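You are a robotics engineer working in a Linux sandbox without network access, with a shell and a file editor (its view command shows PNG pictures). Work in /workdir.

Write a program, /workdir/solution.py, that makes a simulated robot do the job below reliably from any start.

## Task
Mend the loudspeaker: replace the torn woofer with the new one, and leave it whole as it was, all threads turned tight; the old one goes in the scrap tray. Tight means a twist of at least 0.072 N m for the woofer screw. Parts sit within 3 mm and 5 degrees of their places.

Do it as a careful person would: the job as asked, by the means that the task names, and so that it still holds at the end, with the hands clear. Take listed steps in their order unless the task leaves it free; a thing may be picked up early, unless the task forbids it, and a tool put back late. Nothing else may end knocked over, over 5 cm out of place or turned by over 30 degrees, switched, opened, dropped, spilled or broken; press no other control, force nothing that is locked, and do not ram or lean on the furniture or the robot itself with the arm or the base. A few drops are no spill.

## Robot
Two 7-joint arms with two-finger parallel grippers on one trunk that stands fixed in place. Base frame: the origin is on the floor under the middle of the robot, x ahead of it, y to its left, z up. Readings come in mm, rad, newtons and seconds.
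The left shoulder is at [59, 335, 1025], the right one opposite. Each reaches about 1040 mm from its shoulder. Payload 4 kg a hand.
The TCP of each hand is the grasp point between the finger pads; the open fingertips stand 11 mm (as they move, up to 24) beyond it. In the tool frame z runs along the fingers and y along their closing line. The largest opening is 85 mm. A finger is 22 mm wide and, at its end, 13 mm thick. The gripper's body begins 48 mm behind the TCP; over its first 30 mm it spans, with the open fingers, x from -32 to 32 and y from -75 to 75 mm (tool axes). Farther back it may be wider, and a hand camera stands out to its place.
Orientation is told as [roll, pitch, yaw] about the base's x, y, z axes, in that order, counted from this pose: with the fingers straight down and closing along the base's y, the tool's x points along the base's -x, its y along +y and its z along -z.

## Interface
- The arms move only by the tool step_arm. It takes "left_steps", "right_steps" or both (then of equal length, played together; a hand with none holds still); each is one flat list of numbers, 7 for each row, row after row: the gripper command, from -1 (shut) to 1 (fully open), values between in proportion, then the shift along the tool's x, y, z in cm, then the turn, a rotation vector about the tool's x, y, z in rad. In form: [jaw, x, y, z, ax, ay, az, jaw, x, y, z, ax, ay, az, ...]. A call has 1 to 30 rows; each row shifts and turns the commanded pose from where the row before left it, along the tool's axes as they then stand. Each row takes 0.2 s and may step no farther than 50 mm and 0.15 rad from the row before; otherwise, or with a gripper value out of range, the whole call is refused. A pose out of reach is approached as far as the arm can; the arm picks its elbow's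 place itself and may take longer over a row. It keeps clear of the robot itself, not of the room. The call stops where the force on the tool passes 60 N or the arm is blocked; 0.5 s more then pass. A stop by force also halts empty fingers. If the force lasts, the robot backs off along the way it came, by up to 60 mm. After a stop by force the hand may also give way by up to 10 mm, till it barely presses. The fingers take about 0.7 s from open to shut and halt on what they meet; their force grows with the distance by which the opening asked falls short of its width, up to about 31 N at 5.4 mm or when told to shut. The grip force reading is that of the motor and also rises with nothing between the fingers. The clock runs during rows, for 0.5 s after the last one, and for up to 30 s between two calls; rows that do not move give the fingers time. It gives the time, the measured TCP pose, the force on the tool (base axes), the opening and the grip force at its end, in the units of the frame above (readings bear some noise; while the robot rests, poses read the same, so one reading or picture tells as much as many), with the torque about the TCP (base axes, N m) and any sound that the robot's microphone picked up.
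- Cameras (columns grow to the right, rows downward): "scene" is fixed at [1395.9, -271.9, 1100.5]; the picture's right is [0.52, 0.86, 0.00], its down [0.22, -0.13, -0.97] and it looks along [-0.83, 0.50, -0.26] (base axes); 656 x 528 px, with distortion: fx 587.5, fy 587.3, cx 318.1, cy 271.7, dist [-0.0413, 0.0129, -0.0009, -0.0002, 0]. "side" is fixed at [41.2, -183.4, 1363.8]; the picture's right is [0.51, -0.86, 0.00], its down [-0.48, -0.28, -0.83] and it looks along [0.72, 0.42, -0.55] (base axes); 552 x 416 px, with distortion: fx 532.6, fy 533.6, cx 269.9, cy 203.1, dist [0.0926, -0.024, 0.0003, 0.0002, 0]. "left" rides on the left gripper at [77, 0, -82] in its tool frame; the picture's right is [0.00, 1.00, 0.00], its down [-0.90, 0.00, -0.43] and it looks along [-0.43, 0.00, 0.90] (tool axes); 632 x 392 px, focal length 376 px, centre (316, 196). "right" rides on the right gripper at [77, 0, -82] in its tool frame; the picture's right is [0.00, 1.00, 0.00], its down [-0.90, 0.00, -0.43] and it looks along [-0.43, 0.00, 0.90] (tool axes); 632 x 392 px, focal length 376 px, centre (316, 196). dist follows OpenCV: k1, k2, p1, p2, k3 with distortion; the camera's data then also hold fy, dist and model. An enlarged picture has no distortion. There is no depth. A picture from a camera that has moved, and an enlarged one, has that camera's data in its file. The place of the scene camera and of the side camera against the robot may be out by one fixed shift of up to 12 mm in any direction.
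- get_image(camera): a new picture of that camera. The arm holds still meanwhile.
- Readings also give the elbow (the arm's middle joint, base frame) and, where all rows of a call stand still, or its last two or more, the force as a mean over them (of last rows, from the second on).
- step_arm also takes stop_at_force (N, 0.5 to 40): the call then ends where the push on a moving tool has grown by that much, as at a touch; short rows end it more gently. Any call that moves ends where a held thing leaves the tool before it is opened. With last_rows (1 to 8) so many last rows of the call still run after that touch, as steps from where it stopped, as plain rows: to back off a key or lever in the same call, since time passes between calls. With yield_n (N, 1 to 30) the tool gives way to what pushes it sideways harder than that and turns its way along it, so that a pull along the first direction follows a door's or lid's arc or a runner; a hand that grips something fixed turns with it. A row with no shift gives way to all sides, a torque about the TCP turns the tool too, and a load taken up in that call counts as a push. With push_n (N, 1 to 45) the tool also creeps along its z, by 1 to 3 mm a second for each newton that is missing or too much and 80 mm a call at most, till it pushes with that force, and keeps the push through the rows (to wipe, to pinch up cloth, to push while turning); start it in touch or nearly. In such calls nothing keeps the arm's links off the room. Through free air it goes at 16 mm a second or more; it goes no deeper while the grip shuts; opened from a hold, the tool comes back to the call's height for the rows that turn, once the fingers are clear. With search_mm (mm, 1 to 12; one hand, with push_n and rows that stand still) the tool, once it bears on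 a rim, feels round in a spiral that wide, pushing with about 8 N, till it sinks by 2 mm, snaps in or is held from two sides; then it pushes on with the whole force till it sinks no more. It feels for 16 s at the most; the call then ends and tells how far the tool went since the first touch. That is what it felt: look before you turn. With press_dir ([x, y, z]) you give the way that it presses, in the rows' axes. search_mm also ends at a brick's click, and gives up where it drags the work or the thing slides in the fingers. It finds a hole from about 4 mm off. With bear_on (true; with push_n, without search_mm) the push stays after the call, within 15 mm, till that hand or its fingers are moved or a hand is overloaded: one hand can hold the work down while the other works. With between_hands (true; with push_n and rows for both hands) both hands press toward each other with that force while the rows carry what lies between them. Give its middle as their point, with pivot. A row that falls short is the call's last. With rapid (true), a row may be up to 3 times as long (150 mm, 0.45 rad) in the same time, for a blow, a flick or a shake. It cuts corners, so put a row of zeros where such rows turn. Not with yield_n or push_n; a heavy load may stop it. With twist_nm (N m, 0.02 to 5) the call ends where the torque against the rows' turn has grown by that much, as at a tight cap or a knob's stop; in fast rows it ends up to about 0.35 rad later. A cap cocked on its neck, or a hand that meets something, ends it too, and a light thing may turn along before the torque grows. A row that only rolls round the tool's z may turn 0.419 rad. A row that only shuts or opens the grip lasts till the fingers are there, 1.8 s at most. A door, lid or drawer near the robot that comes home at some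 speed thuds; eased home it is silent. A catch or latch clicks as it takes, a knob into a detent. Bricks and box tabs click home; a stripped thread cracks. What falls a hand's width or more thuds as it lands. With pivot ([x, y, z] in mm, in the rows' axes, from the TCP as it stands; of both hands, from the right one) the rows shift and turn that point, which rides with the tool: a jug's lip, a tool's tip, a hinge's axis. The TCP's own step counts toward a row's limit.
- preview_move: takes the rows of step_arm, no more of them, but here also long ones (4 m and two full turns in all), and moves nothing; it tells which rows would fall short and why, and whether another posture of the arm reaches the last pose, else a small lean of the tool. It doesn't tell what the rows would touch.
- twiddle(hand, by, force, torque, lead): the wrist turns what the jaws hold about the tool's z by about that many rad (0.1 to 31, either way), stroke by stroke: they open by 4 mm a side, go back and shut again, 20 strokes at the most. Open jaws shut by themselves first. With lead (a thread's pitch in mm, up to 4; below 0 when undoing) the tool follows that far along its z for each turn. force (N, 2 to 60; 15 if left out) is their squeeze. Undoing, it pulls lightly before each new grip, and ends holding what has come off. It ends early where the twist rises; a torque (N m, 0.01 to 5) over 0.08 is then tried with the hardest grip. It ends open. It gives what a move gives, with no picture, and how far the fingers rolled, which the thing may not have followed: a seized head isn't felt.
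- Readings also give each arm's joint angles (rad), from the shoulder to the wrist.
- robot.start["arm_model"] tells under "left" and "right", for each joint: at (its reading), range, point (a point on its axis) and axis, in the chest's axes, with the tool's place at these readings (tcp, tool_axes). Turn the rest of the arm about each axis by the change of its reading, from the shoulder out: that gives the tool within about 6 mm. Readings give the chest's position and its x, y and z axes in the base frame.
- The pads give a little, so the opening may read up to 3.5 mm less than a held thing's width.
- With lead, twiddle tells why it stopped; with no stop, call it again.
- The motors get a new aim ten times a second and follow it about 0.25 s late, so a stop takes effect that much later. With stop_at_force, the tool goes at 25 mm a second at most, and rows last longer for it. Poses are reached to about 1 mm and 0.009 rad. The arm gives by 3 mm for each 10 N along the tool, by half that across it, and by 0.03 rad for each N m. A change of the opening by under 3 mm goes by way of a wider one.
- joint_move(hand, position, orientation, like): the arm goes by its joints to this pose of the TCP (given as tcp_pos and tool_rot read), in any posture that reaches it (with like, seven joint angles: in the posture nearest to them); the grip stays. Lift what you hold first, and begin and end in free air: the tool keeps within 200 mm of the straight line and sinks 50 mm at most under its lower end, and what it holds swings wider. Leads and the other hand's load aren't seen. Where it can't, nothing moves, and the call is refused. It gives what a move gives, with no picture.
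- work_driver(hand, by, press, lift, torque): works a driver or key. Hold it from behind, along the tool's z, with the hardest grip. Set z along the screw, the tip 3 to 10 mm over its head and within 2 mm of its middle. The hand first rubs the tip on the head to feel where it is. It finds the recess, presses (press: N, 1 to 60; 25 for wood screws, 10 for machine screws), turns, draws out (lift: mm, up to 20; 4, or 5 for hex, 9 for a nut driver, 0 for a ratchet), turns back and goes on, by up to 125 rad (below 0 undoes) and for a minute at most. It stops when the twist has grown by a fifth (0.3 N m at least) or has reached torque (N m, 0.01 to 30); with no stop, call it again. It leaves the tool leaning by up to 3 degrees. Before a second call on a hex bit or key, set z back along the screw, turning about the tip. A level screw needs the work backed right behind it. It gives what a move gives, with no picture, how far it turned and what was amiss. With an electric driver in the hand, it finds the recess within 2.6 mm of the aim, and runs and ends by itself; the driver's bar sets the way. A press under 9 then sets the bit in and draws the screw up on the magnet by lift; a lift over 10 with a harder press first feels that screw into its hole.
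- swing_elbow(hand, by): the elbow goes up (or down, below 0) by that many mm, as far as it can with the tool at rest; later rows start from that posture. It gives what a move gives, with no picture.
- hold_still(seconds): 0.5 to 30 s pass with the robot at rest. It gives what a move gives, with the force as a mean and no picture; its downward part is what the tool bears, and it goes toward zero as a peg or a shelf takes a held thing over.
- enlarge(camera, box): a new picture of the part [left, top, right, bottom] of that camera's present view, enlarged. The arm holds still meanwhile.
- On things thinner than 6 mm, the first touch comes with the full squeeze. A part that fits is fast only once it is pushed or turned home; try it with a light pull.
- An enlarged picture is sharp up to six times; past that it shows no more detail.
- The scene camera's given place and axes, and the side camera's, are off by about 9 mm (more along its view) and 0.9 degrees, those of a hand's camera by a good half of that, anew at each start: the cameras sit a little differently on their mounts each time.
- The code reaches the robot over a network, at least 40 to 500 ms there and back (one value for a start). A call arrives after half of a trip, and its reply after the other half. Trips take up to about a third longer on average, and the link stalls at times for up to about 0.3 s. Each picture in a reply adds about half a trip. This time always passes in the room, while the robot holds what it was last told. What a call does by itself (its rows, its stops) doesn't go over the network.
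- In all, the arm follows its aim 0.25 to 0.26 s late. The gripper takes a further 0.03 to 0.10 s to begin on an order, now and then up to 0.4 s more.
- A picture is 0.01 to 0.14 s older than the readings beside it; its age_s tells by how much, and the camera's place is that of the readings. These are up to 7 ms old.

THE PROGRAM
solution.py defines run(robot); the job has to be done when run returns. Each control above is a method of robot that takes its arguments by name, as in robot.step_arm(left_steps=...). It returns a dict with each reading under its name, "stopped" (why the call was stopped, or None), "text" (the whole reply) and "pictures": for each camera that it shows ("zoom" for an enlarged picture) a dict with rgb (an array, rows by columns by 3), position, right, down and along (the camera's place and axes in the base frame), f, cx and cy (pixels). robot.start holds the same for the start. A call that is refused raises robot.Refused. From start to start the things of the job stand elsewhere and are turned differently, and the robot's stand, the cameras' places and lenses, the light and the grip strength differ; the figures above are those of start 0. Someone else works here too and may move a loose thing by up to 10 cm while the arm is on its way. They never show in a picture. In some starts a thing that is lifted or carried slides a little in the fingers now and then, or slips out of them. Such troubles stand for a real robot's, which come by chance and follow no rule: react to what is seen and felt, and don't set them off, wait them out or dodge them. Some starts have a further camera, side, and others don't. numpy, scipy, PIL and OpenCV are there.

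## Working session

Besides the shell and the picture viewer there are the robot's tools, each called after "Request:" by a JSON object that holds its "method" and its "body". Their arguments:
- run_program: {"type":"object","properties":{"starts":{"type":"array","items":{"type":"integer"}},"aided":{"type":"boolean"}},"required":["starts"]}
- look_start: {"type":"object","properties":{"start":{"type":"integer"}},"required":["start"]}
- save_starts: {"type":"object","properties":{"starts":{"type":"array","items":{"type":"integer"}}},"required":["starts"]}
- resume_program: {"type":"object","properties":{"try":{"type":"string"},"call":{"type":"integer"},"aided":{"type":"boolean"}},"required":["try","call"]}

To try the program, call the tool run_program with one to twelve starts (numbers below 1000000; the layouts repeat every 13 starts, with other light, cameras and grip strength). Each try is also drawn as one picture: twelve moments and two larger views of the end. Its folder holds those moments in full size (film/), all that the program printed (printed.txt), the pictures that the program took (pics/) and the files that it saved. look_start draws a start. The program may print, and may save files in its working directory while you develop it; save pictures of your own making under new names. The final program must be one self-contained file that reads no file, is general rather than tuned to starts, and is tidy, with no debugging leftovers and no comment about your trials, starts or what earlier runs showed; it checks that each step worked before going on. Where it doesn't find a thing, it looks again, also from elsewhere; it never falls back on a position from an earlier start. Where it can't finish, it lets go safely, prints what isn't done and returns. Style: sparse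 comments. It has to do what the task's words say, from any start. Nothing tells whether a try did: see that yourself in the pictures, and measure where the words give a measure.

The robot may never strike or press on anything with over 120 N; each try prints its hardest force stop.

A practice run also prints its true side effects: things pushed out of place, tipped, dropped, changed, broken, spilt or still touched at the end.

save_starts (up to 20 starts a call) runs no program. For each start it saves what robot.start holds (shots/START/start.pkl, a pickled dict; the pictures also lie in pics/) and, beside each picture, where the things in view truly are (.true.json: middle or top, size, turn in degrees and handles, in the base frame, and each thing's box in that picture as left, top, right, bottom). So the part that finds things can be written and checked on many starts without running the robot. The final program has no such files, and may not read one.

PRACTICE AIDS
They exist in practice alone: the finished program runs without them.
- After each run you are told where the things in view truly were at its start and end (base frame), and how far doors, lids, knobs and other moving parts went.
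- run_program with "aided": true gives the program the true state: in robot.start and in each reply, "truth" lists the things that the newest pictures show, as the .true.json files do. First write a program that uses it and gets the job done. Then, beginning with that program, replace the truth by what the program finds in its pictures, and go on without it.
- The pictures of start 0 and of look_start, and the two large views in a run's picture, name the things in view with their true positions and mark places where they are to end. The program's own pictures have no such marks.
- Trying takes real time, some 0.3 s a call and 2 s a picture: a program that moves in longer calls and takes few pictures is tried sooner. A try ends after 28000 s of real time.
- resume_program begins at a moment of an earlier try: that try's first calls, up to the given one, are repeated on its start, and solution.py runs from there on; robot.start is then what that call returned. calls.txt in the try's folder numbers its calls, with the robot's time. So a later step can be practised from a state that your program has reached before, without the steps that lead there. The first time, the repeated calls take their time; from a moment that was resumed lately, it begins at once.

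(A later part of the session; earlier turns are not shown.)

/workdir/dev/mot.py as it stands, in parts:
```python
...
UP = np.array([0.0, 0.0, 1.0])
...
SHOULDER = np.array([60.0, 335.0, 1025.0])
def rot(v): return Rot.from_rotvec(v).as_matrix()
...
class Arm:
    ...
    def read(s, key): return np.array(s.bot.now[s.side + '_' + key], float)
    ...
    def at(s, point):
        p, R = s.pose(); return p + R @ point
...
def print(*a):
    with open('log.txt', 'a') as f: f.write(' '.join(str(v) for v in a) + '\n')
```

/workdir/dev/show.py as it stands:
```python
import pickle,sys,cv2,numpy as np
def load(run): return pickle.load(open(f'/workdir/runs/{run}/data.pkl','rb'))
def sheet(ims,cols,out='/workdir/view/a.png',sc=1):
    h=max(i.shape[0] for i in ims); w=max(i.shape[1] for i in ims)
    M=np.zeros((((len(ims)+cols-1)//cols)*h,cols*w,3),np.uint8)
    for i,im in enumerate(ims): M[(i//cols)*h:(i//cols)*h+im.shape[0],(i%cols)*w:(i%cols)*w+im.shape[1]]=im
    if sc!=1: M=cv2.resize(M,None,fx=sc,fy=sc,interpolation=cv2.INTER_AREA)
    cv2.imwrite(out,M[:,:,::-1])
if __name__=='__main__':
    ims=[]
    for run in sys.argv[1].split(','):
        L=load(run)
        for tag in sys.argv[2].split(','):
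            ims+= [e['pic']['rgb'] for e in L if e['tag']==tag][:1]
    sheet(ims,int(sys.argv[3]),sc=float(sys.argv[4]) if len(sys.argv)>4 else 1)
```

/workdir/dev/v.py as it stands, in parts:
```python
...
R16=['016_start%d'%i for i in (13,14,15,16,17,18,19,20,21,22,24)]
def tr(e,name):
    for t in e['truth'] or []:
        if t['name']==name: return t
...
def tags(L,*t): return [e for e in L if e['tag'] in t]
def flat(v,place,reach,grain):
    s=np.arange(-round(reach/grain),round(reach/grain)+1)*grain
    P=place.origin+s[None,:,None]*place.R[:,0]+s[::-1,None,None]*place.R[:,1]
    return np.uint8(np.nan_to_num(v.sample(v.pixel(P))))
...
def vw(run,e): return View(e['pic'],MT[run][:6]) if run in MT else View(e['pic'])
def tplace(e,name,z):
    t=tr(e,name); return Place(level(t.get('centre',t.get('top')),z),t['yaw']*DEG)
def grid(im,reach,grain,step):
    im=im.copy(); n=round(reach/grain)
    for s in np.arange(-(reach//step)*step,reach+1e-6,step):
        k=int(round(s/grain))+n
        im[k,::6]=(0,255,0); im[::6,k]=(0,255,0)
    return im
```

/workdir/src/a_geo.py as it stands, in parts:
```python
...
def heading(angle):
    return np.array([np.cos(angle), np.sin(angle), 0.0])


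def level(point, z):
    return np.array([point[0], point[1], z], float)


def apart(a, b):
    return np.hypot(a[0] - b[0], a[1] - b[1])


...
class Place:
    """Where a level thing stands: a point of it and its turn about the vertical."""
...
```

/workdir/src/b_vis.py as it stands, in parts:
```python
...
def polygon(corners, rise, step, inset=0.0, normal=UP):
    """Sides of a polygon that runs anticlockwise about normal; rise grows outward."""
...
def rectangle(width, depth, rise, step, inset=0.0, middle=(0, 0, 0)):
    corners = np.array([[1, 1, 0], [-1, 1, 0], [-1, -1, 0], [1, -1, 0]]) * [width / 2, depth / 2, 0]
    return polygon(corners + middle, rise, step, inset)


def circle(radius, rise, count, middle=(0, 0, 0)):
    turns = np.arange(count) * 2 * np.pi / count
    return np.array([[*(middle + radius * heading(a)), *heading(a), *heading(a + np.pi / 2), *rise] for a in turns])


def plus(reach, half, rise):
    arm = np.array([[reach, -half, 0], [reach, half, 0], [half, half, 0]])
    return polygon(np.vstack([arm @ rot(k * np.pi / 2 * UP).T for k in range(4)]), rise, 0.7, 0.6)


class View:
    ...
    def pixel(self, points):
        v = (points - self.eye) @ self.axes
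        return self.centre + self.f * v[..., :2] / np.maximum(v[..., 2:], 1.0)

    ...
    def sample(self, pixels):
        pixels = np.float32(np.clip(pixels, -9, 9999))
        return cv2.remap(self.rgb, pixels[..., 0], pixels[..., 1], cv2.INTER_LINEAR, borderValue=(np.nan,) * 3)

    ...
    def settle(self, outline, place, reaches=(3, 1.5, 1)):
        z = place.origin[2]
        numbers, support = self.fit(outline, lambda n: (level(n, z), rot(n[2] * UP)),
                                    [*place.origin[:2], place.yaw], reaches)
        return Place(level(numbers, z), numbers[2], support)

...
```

View /workdir/view/a.png

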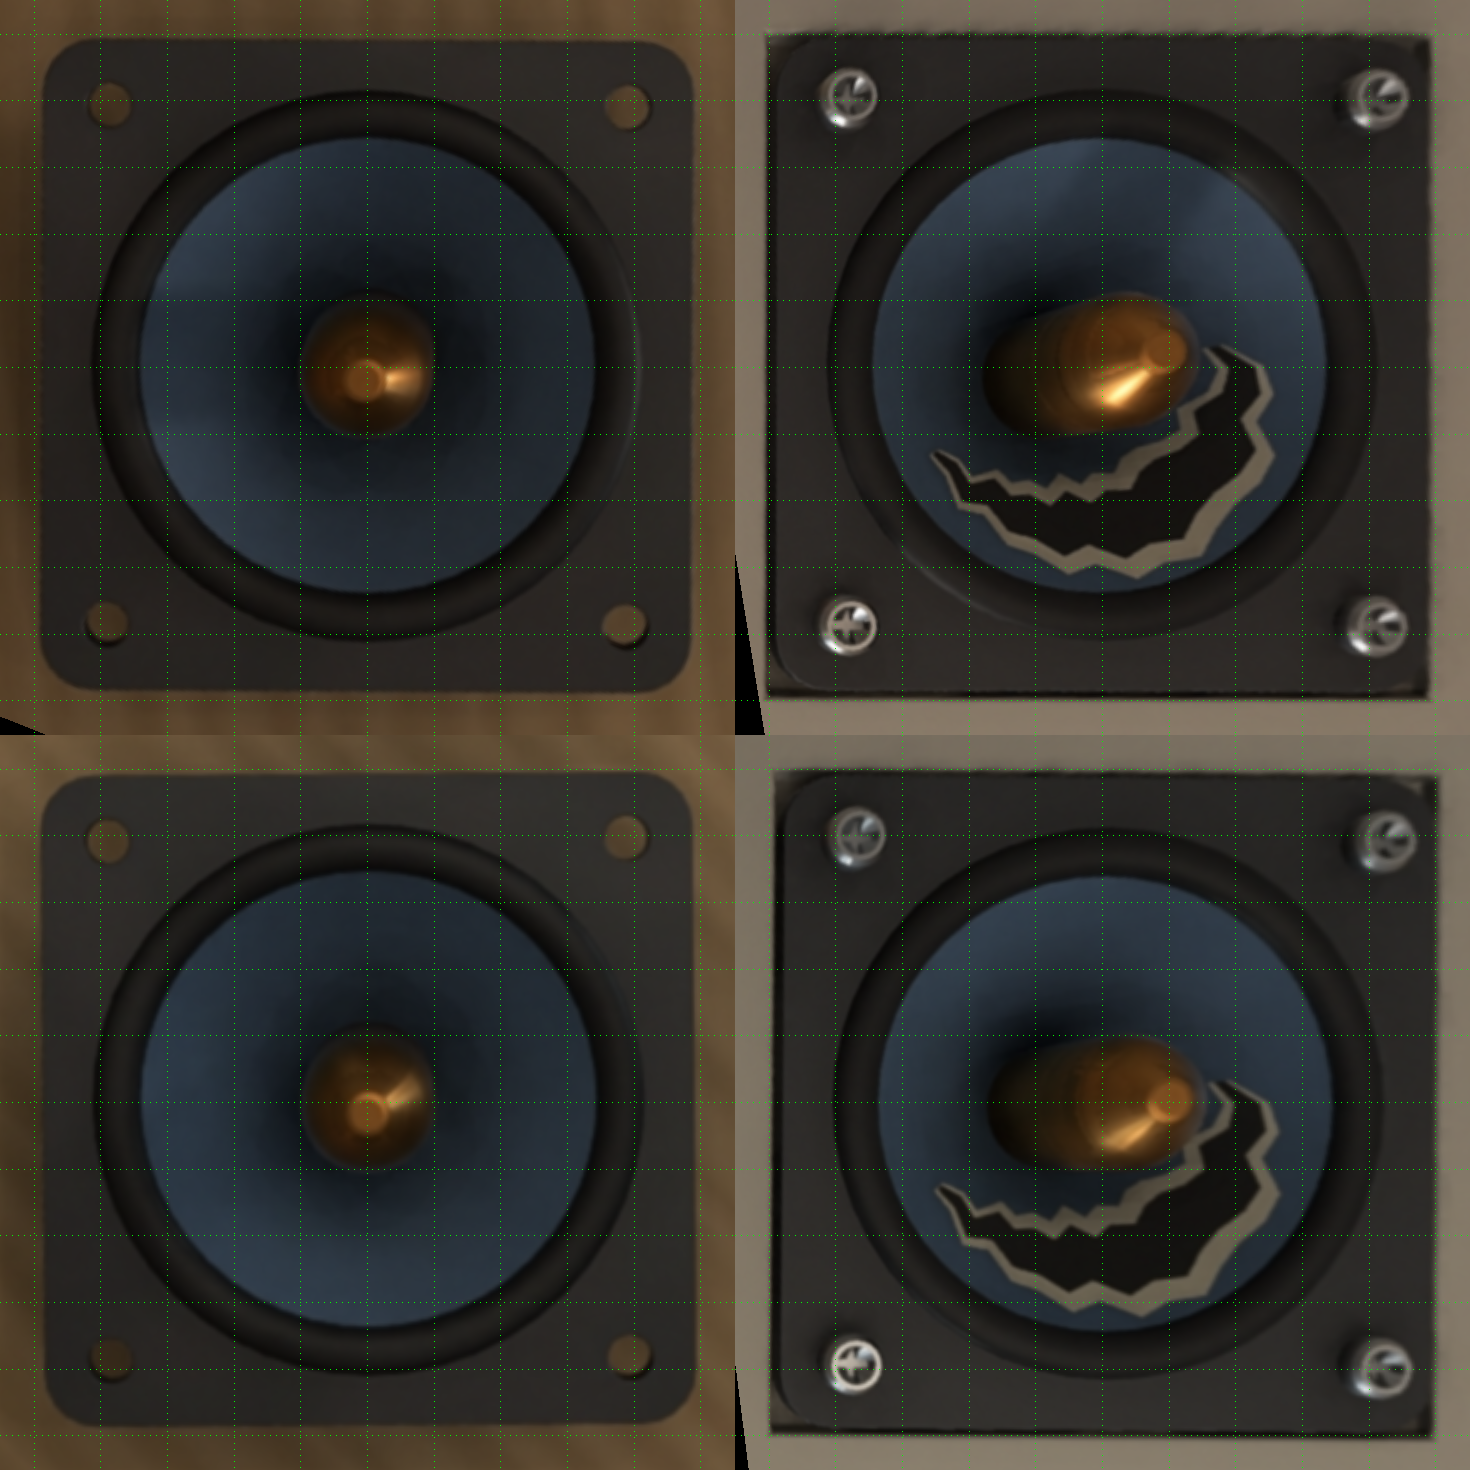

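```bash
cd /workdir && cat > dev/t3.py <<'EOF'
exec(open('/workdir/dev/v.py').read())
ims=[]
for run in ('016_start13','016_start18','016_start22','016_start16'):
    L=load(run)
    e=tags(L,'spk')[0]; ims.append(grid(flat(vw(run,e),tplace(e,'spare loudspeaker',873),130,0.4),130,0.4,20)[:,80:-80])
for run in ('017_start1','017_start12'):
    L=load(run)
    e=tags(L,'open')[0]; ims.append(grid(flat(vw(run,e),tplace(e,'spare loudspeaker',873),130,0.4),130,0.4,20)[:,80:-80])
sheet(ims,3)
EOF
python dev/t3.py
```

```text
(no output)
```

View /workdir/view/a.png

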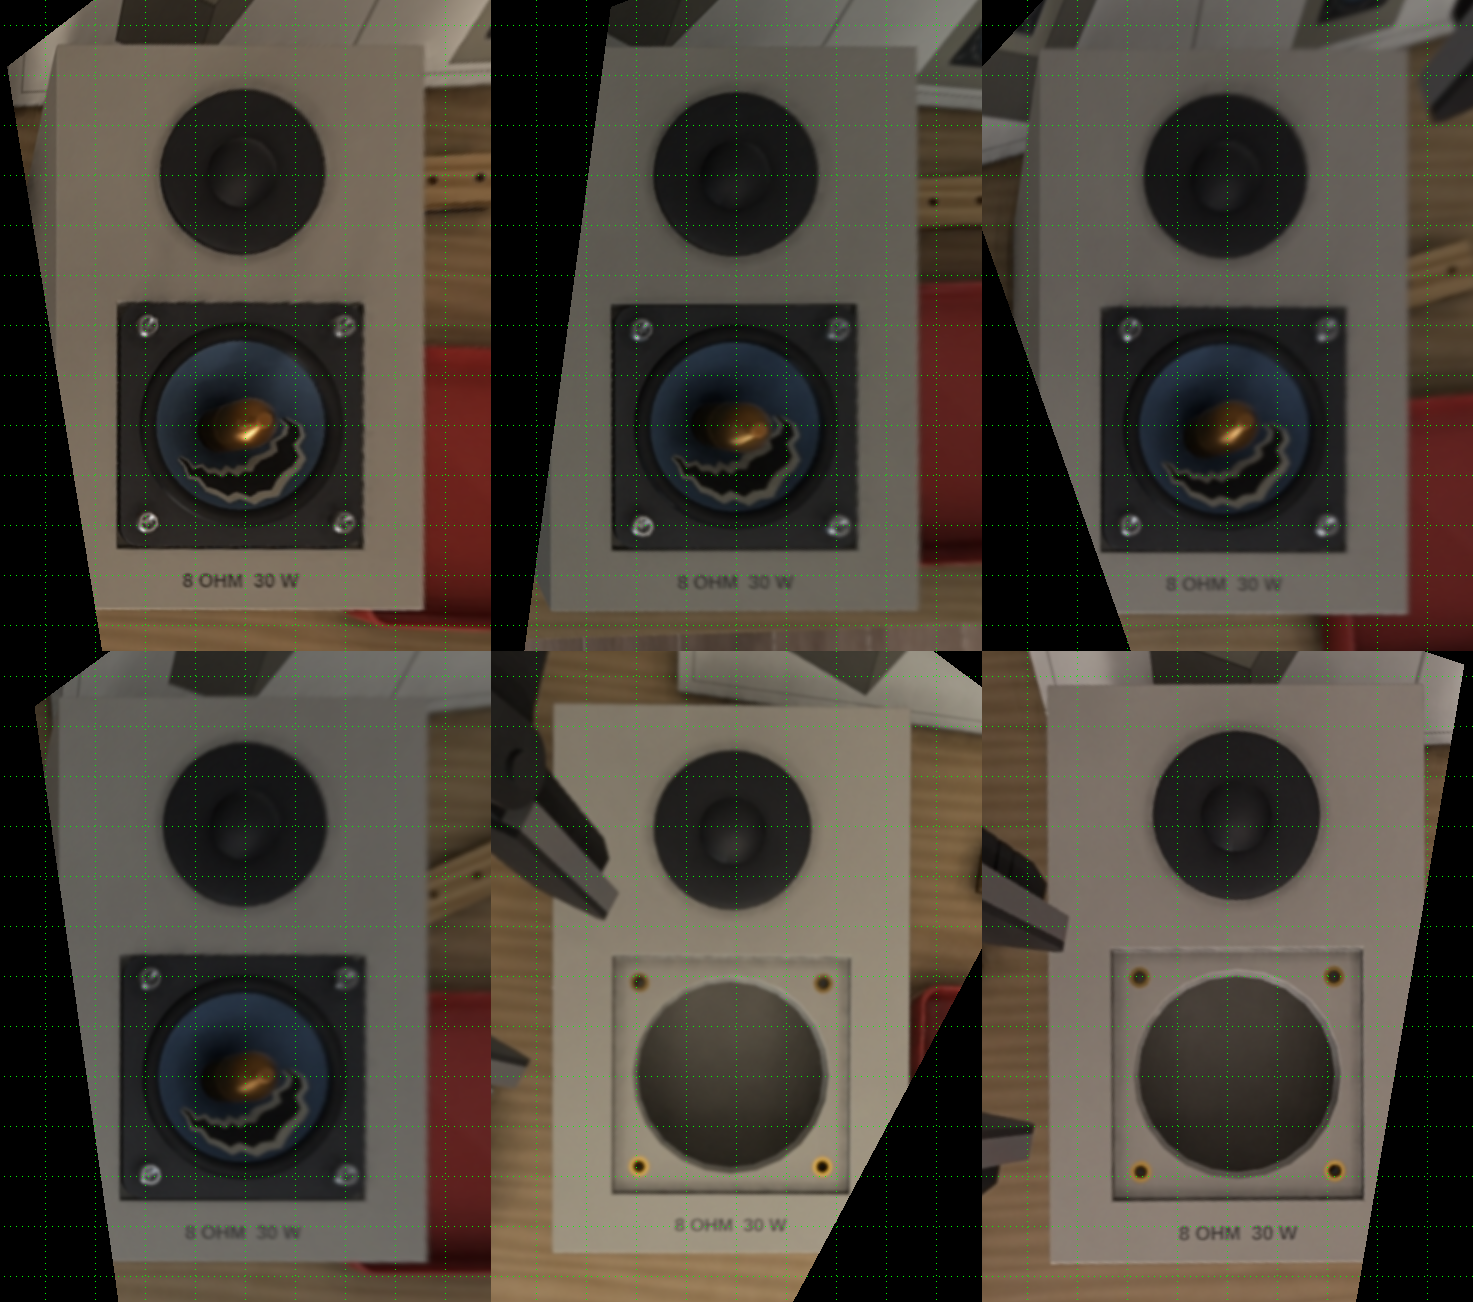

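```bash
cd /workdir && cat > dev/t4.py <<'EOF'
exec(open('/workdir/dev/v.py').read())
def free(v,o,place,reaches=(2,1,0.7)):
    # x,y,yaw,scale
    def pose(n): return level(n,place.origin[2]),rot(n[2]*UP)*n[3]
    return v.fit(o,pose,[*place.origin[:2],place.yaw,1.0],reaches,np.array([0,0,0.5,0]))
F=dict(rim=(circle(34.1,WARM,72),(0,0,871)),tw=(circle(32,LIGHT,72),(0,100,872)),cab=(rectangle(150,230,WARM,3,3),(0,40,870)),sq=(rectangle(100,100,LIGHT,2,8),(0,0,870.5)))
for k,(i,j) in enumerate(((1,1),(1,-1),(-1,1),(-1,-1))): F['s%d'%k]=(circle(4.4,-LIGHT,24),(39*i,39*j,874.5))
for tag in ('spk','spk0','over0'):
    rows={k:[] for k in F}
    for run in R16:
        L=load(run); e=tags(L,tag)[0]; v=vw(run,e)
        if not tr(e,'torn woofer'): continue
        w=tplace(e,'torn woofer',0); w=v.settle(F['sq'][0],Place(level(w.origin,870.5),w.yaw)); w=Place(level(w.origin,0),w.yaw)
        for k,(o,c) in F.items():
            n,s=free(v,o,Place(w.at(*c),w.yaw))
            rows[k].append([*(w.R.T@(level(n,0)-w.at(c[0],c[1])))[:2],(n[2]-w.yaw)/DEG,n[3]*100,s])
    d=w.R.T@(w.at(0,0,871)-v.eye); print(tag,'ray slope',d[:2]/-d[2])
    for k in F: a=np.array(rows[k]); print('  ',k,np.median(a,0),a.std(0))
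EOF
python dev/t4.py
```

```text
spk ray slope [ 0.56 -0.04]
   rim [ -0.13   0.16  -0.04 100.39   1.  ] [0.05 0.06 0.58 0.24 0.  ]
   tw [ -0.17   1.77   1.71 104.18   0.99] [0.1  0.14 2.84 0.54 0.02]
   cab [ 0.15  0.06  0.02 99.78  0.45] [34.13 52.3   0.13 45.48  0.12]
   sq [-0.03 -0.02 -0.   99.92  1.  ] [0.08 0.04 0.01 0.2  0.  ]
   s0 [  0.14   0.09   0.01 100.9    0.92] [0.21 0.13 0.06 1.95 0.05]
   s1 [ 0.28 -0.06 -0.   95.72  0.92] [0.18 0.09 0.07 1.54 0.04]
   s2 [ 0.01  0.05  0.   95.83  0.83] [0.12 0.17 0.2  2.2  0.07]
   s3 [ 0.35 -0.   -0.   90.43  0.96] [0.09 0.07 0.05 1.32 0.04]
spk0 ray slope [ 0.56 -0.04]
   rim [ -0.14   0.05  -0.1  100.02   1.  ] [0.03 0.04 0.4  0.1  0.  ]
   tw [ -0.46   2.14   0.66 104.89   0.43] [0.1  0.2  0.84 0.62 0.06]
   cab [ 43.58 -66.56   0.08  41.96   0.26] [61.57 94.24  0.28 82.01  0.13]
   sq [-0.   -0.   -0.   99.98  1.  ] [0.03 0.02 0.02 0.13 0.05]
   s0 [ -0.16  -0.02   0.   101.5    1.  ] [0.1  0.04 0.02 0.45 0.01]
   s1 [ 0.65 -0.06  0.08 86.7   0.83] [0.21 0.13 0.17 4.1  0.06]
   s2 [-0.17  0.08 -0.   97.12  0.92] [0.04 0.08 0.14 0.65 0.03]
   s3 [ 0.52 -0.02  0.01 83.73  0.92] [0.1  0.08 0.26 2.41 0.06]
over0 ray slope [ 0.77 -0.36]
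   rim [  0.23  -0.25   0.04 101.8    1.  ] [0.11 0.23 0.27 0.78 0.01]
   tw [ -0.17   1.98  -0.07 103.25   1.  ] [0.14 0.18 0.15 0.68 0.  ]
   cab [  0.42   0.22  -0.02 100.06   0.55] [0.51 0.87 0.13 0.7  0.09]
   sq [-0.08 -0.03 -0.   99.67  1.  ] [0.1  0.07 0.07 0.43 0.05]
   s0 [-0.03 -0.27 -0.   95.39  0.96] [0.51 0.26 0.03 3.59 0.09]
   s1 [-0.02 -0.09  0.   98.2   0.88] [0.53 0.3  0.05 5.46 0.36]
   s2 [  0.6   -0.34  -0.   100.13   1.  ] [0.3  0.14 0.02 2.99 0.08]
   s3 [  0.7   -0.37  -0.   101.86   1.  ] [0.28 0.13 0.02 4.03 0.02]
```

```bash
cd /workdir && cat > dev/t5.py <<'EOF'
exec(open('/workdir/dev/v.py').read())
def dpose(e):
    s=tr(e,'electric cross screwdriver shaft'); d=tr(e,'electric cross screwdriver')
    tip=np.array(s['pivot']); z=np.array(d['centre'])-tip; z/=np.linalg.norm(z); x=heading(d['yaw']*DEG); x-=z*(x@z); x/=np.linalg.norm(x)
    return tip,np.array([x,np.cross(z,x),z]).T
ims=[]
for run,tag,k,xx in (('016_start13','pregrasp',0,21),('016_start13','held',0,21),('016_start17','held',1,21),('016_start20','held',1,21),('016_start13','held',0,0),('016_start17','held',1,0),('016_start20','held',1,0)):
    L=load(run); e=tags(L,tag)[k]; v=vw(run,e); tip,R=dpose(e)
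    s=np.arange(-40,40.01,0.4); h=np.arange(230,-10.01,-0.25)
    P=tip+xx*R[:,0]+s[None,:,None]*R[:,1]+h[:,None,None]*R[:,2]
    im=np.uint8(np.nan_to_num(v.sample(v.pixel(P)))); im=np.uint8(np.clip(im*1.5,0,255)); im[::40,::4]=(0,255,0); im[::4,::25]=(0,255,0); ims.append(im)
sheet(ims,7)
EOF
python dev/t5.py
```

```text
(no output)
```

View /workdir/view/a.png

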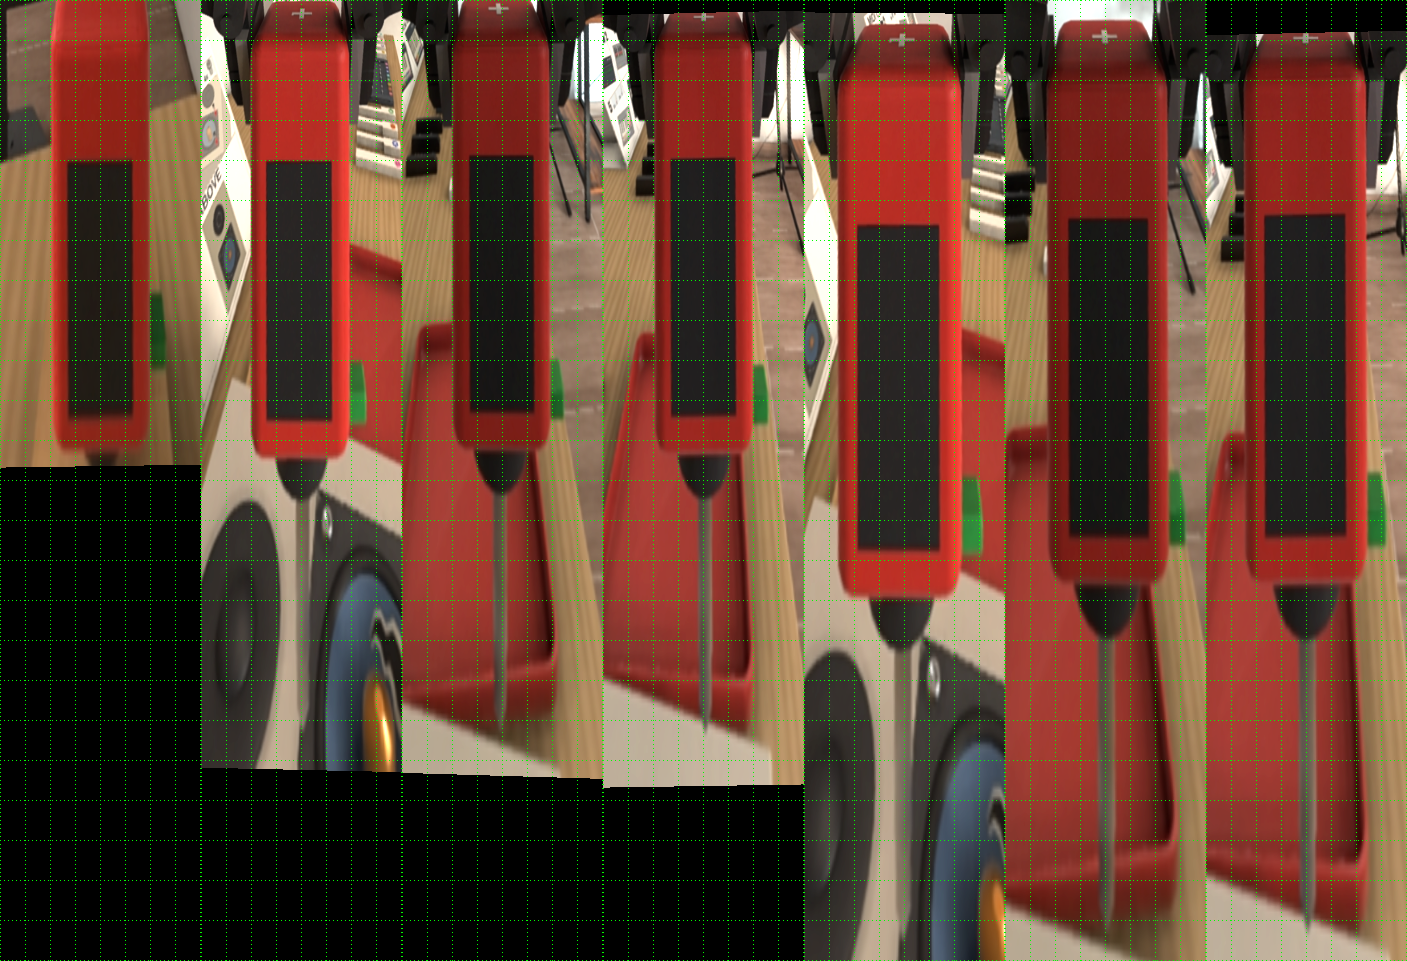

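```bash
cd /workdir && cat >> dev/v.py <<'EOF'
def dpose(e):
    s=tr(e,'electric cross screwdriver shaft'); d=tr(e,'electric cross screwdriver')
    if not s or not d: return None
    tip=np.array(s['pivot']); z=np.array(d['centre'])-tip; z/=np.linalg.norm(z); x=heading(d['yaw']*DEG); x-=z*(x@z); x/=np.linalg.norm(x)
    return tip,np.array([x,np.cross(z,x),z]).T
def moved(o,d): o=o.copy(); o[:,:3]+=d; return o
EOF
cat > dev/t6.py <<'EOF'
exec(open('/workdir/dev/v.py').read())
def panel(x,w,h0,h1): return polygon([[x,-w,h0],[x,w,h0],[x,w,h1],[x,-w,h1]],X,1.0,1.5,X)
for name,o in (('panel',panel(21.3,13,126,190)),('panel+cross',np.vstack([panel(21.3,13,126,190),moved(plus(5,1.12,-Y),[0,0,220.25])]))):
  print(name); A=[]
  for run in R16:
    L=load(run); E=[]
    for e in tags(L,'grip','lift','hi','held','stow'):
        if dpose(e) is None: continue
        v=vw(run,e); tip,R=dpose(e); top=tip+R@[0,0,190]
        def pose(n): Q=R@rot(n[3:]/100); return top+R@n[:3]-Q@[0,0,190],Q
        n,s=v.fit(o,pose,np.zeros(6),(4,1.5,0.7),0.02); t,Q=pose(n); E.append([*(R.T@(t-tip)),*n,s])
    E=np.array(E); A.append(np.median(E,0)); print('  ',run,np.median(E,0),E[:,:3].std(0))
  print(np.mean(A,0),np.std(A,0))
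EOF
python dev/t6.py
```

```text
panel
   016_start13 [ 0.44 -0.24  0.13 -0.35 -0.42  0.13  0.27 -0.49 -0.06  1.  ] [0.47 0.38 0.39]
   016_start14 [-0.04 -0.49 -0.47 -0.95 -0.2  -0.47 -0.19 -0.49  0.38  1.  ] [0.29 0.41 0.33]
   016_start15 [ 0.31 -0.13 -0.24 -0.58 -0.27 -0.25  0.3  -0.45  0.26  1.  ] [0.41 0.39 0.37]
   016_start16 [-0.61 -0.65 -0.97 -0.79 -0.07 -0.97 -0.08  0.1   0.04  1.  ] [0.34 0.76 0.09]
   016_start17 [ 0.43 -0.29 -0.15 -0.14 -0.23 -0.15 -0.12 -0.22  0.37  1.  ] [0.27 0.5  0.24]
   016_start18 [ 0.2   0.53 -0.64 -0.54 -0.21 -0.65  0.39 -0.63  0.12  1.  ] [0.32 0.28 0.42]
   016_start19 [-0.1   0.19 -0.21 -1.14 -0.25 -0.22  0.17 -0.48  0.4   1.  ] [0.24 0.69 0.42]
   016_start20 [ 0.79 -0.61  0.15 -0.57  0.09  0.14 -0.22 -0.71  0.55  1.  ] [0.27 0.42 0.28]
   016_start21 [ 0.2   0.31 -0.16 -0.4  -0.32 -0.17  0.07 -0.13  0.18  1.  ] [0.37 0.4  0.18]
   016_start22 [-0.19  0.08 -0.93 -1.2   0.16 -0.93  0.02 -0.46  0.29  1.  ] [0.61 0.41 0.32]
   016_start24 [ 0.15  0.35  0.11 -0.2   0.2   0.11  0.06 -0.01 -0.2   1.  ] [0.47 0.29 0.23]
[ 0.14 -0.09 -0.31 -0.62 -0.14 -0.31  0.06 -0.36  0.21  1.  ] [0.35 0.39 0.38 0.34 0.2  0.38 0.19 0.25 0.21 0.  ]
panel+cross
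   016_start13 [ 0.48 -0.3  -0.07 -0.52 -0.52 -0.07  0.22 -0.68  0.05  1.  ] [0.53 0.36 0.41]
   016_start14 [-0.25 -0.51 -0.19 -0.75 -0.23 -0.19 -0.15 -0.31  0.45  0.95] [0.31 0.41 0.35]
   016_start15 [ 0.13 -0.17  0.01 -0.32 -0.28  0.01  0.31 -0.23  0.28  1.  ] [0.41 0.41 0.36]
   016_start16 [-0.8  -0.74 -0.59 -0.43 -0.14 -0.59 -0.09  0.4   0.46  0.95] [0.34 0.77 0.1 ]
   016_start17 [ 0.31 -0.31 -0.08  0.02 -0.16 -0.09 -0.1  -0.1   0.43  1.  ] [0.28 0.52 0.24]
   016_start18 [-0.05  0.6  -0.33 -0.32 -0.09 -0.33  0.36 -0.29 -0.07  1.  ] [0.35 0.27 0.4 ]
   016_start19 [-0.17  0.23 -0.08 -0.98 -0.22 -0.09  0.16 -0.32  0.51  0.99] [0.22 0.66 0.43]
   016_start20 [ 0.65 -0.61  0.16 -0.48  0.17  0.15 -0.26 -0.61  0.41  0.99] [0.24 0.42 0.29]
   016_start21 [ 0.2   0.32 -0.24 -0.39 -0.39 -0.24  0.04 -0.19 -0.36  1.  ] [0.38 0.4  0.18]
   016_start22 [-0.5   0.05 -0.37 -0.74  0.25 -0.37  0.01 -0.2   0.68  0.95] [0.62 0.44 0.33]
   016_start24 [ 0.23  0.36 -0.11 -0.39  0.16 -0.11  0.1  -0.19 -0.02  1.  ] [0.46 0.3  0.22]
[ 0.02 -0.1  -0.17 -0.48 -0.13 -0.17  0.05 -0.25  0.26  0.98] [0.41 0.42 0.19 0.25 0.23 0.19 0.19 0.27 0.3  0.02]
```

```bash
cd /workdir && python - <<'EOF'
import sys; sys.path.insert(0,'dev')
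from show import *
L=load('016_start13'); M=load('017_start1')
def g(L,t,k=0): return [e for e in L if e['tag']==t][k]['pic']['rgb']
sheet([g(L,'hi'),g(L,'stow',1),g(L,'plug'),g(L,'overspk'),g(M,'tray'),g(M,'scrapped'),g(M,'overhole'),g(M,'almost'),g(M,'poke'),g(M,'poked'),g(M,'bar'),g(M,'lift')],3,sc=0.85)
EOF
```

```text
(no output)
```

View /workdir/view/a.png

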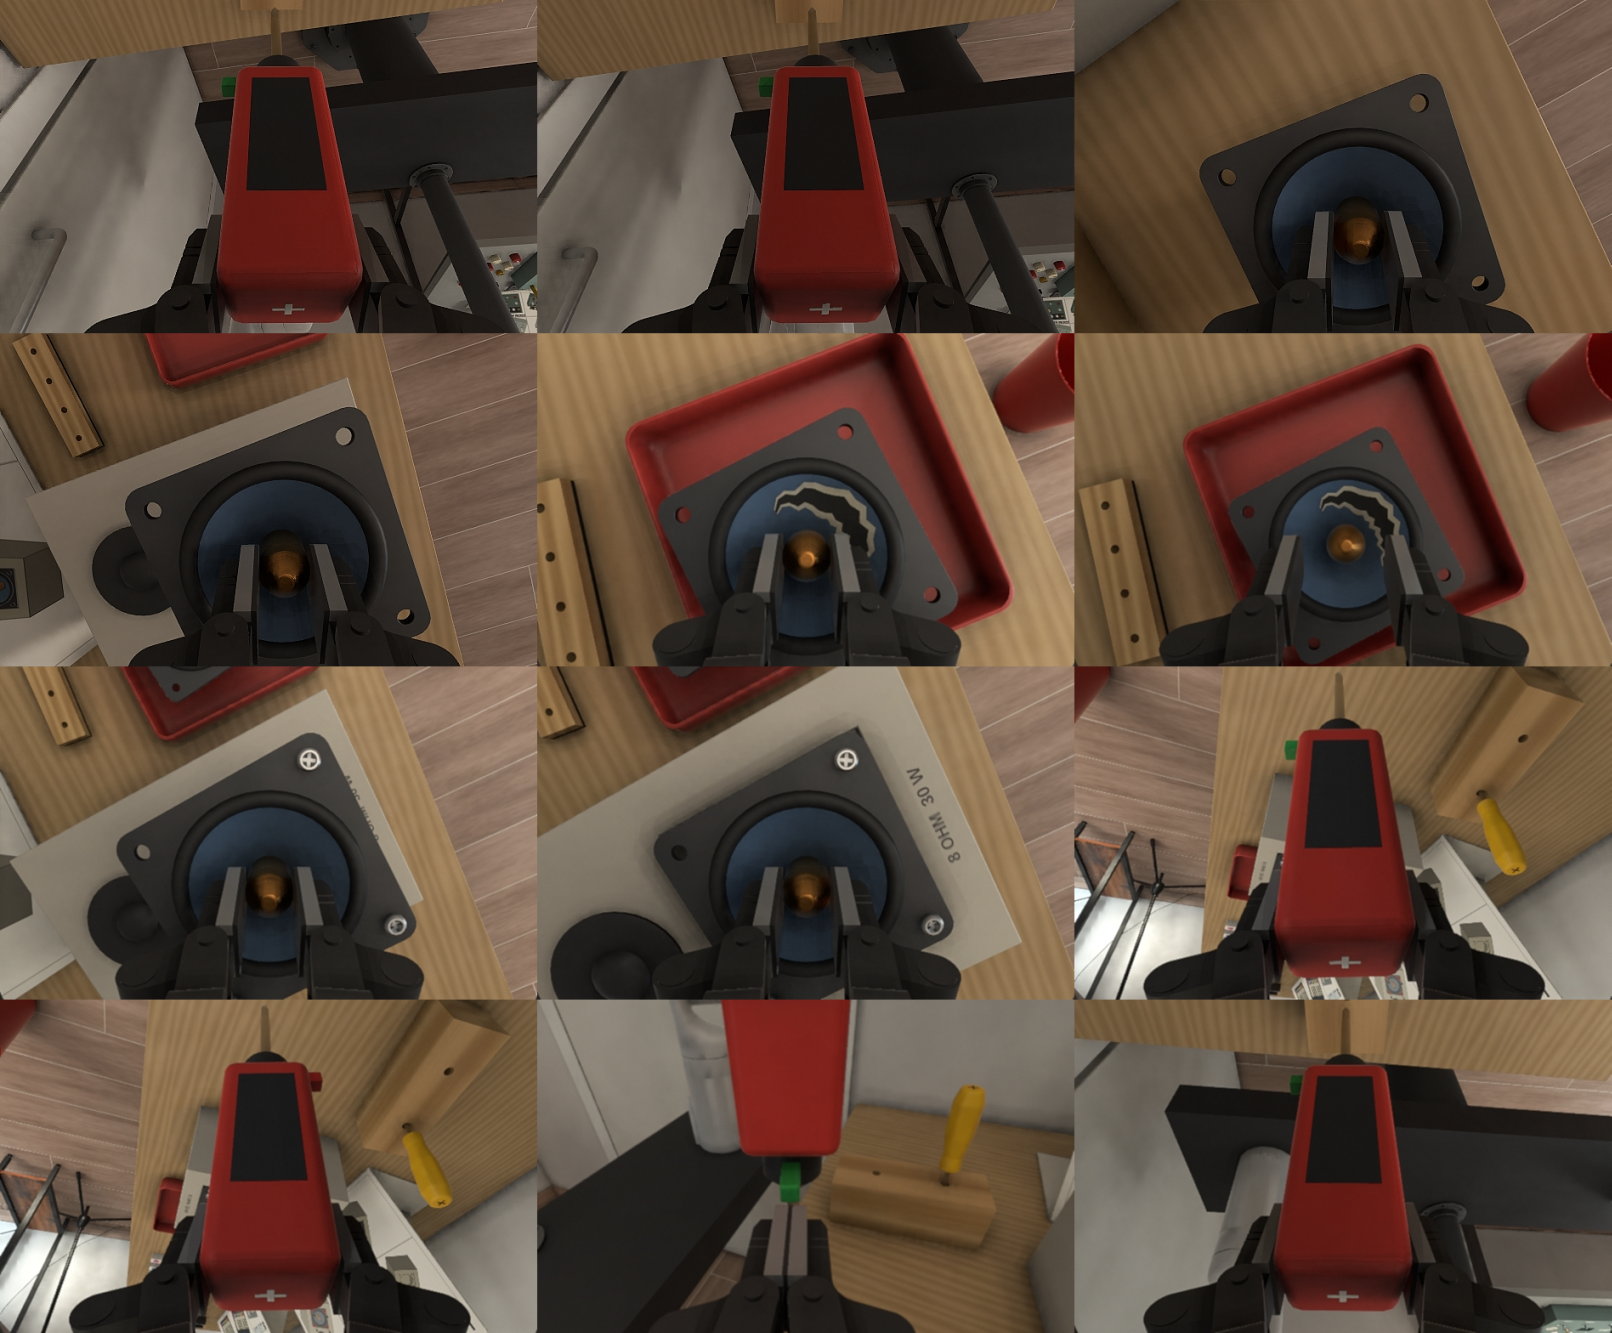

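```bash
cd /workdir && cat > dev/t7.py <<'EOF'
exec(open('/workdir/dev/v.py').read())
import json
for k in range(13):
    T={}
    for f in glob.glob(f'/workdir/shots/{k}/pics/*.true.json'):
        for t in json.load(open(f))['things']: T[t['name']]=t
    s=T['spare loudspeaker']; P=Place(level(s['centre'],0),s['yaw']*DEG); P=Place(P.at(0,-40),P.yaw)
    def rel(n):
        if n not in T: return None
        t=T[n]; return (P.R.T@(level(t.get('centre',t.get('top')),0)-P.origin))[:2].round(), round(t['yaw']-s['yaw'])
    print(k,P.origin[:2].round(),s['yaw'],'dist',round(apart(P.origin,SHOULDER)),'yel',rel('cross screwdriver'),'red',rel('electric cross screwdriver')[0],'new',rel('new woofer')[0],'tray',rel('scrap tray')[0],'leaf',rel('leaflet'),T.get('leaflet',{}).get('size'))
EOF
python dev/t7.py; cat dev/kin.py | head -80
```

```text
0 [667. 144.] 2.0 dist 637 yel (array([-154.,  137.]), -10) red [-236.  153.] new [-207.  -38.] tray [217. -27.] leaf None None
1 [635.  53.] 2.0 dist 641 yel (array([-184.,  192.]), 3) red [-267.  188.] new [-200.  -50.] tray [199. -35.] leaf (array([192., 310.]), -8) [420.0, 193.0, 265.0]
2 [629.  22.] 3.0 dist 649 yel (array([-196.,  199.]), 31) red [-268.  158.] new [-179.    0.] tray [206.  -8.] leaf None None
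3 [682. 102.] 0.0 dist 664 yel (array([-165.,  159.]), 22) red [-243.  129.] new [-179.  -37.] tray [203. -27.] leaf None None
4 [626.   2.] -10.0 dist 657 yel (array([-188.,  129.]), 8) red [-271.  119.] new [-207.  -76.] tray [210.  10.] leaf None None
5 [566. -64.] -2.0 dist 644 yel (array([-192.,  153.]), -20) red [-270.  183.] new [-240.  -11.] tray [220.  -3.] leaf (array([116., 304.]), -5) [420.0, 193.0, 265.0]
6 [639.  40.] 0.0 dist 650 yel (array([-180.,  151.]), -16) red [-260.  174.] new [-198.  -19.] tray [196. -15.] leaf (array([ 92., 379.]), -9) [420.0, 193.0, 265.0]
7 [625.  71.] -5.0 dist 623 yel (array([-194.,  139.]), -9) red [-277.  153.] new [-225.  -40.] tray [209.  22.] leaf (array([108., 348.]), -2) [420.0, 193.0, 265.0]
8 [627.  38.] -10.0 dist 640 yel (array([-209.,  171.]), 36) red [-276.  122.] new [-210.  -71.] tray [207.  24.] leaf (array([ 75., 334.]), 2) [420.0, 193.0, 265.0]
9 [637. 187.] -5.0 dist 595 yel (array([-208.,   -1.]), 4) red [-291.   -7.] new [-226. -120.] tray [203. -45.] leaf (array([  7., 323.]), 16) [420.0, 193.0, 265.0]
10 [641. -14.] 10.0 dist 678 yel (array([-150.,  197.]), -26) red [-225.  235.] new [-263.   33.] tray [189. -44.] leaf None None
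11 [650.   6.] 6.0 dist 676 yel (array([-209.,  160.]), 19) red [-288.  135.] new [-274.   -9.] tray [186.  -1.] leaf (array([118., 374.]), -23) [420.0, 193.0, 265.0]
12 [643. 186.] -5.0 dist 601 yel (array([-216.,   79.]), 20) red [-295.   51.] new [-225. -102.] tray [197. -44.] leaf None None
import numpy as np, pickle
from scipy.spatial.transform import Rotation as Rot
class Kin:
    def __init__(s, start, h):
        m=start['arm_model'][h]; c=np.array(start['chest position'])
        s.q0=np.array(m['at']); s.lim=np.array(m['range']); s.P=np.array(m['point'])+c; s.A=np.array(m['axis']); s.A/=np.linalg.norm(s.A,axis=1)[:,None]
        s.tcp=np.array(m['tcp'])+c; s.R=np.array(m['tool_axes']).T
    def fk(s,q):
        R=np.eye(3); t=np.zeros(3); P=[];A=[]
        for i in range(7):
            P.append(R@s.P[i]+t); A.append(R@s.A[i])
            Q=Rot.from_rotvec(s.A[i]*(q[i]-s.q0[i])).as_matrix()
            t=R@(s.P[i]-Q@s.P[i])+t; R=R@Q
        return R@s.tcp+t, R@s.R, np.array(P), np.array(A)
if __name__=='__main__':
    st=pickle.load(open('shots/0/start.pkl','rb'))
    for h in ('left','right'):
        k=Kin(st,h); p,R,P,A=k.fk(np.zeros(7)); print(h,p.round(1)); print(R.round(3)); print(P.round(1)); print(A.round(3))
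    k=Kin(st,'left'); print(k.fk([0.26, 0.976, -0.248, 0.117, 0.232, 2.054, 2.85])[:2])
```

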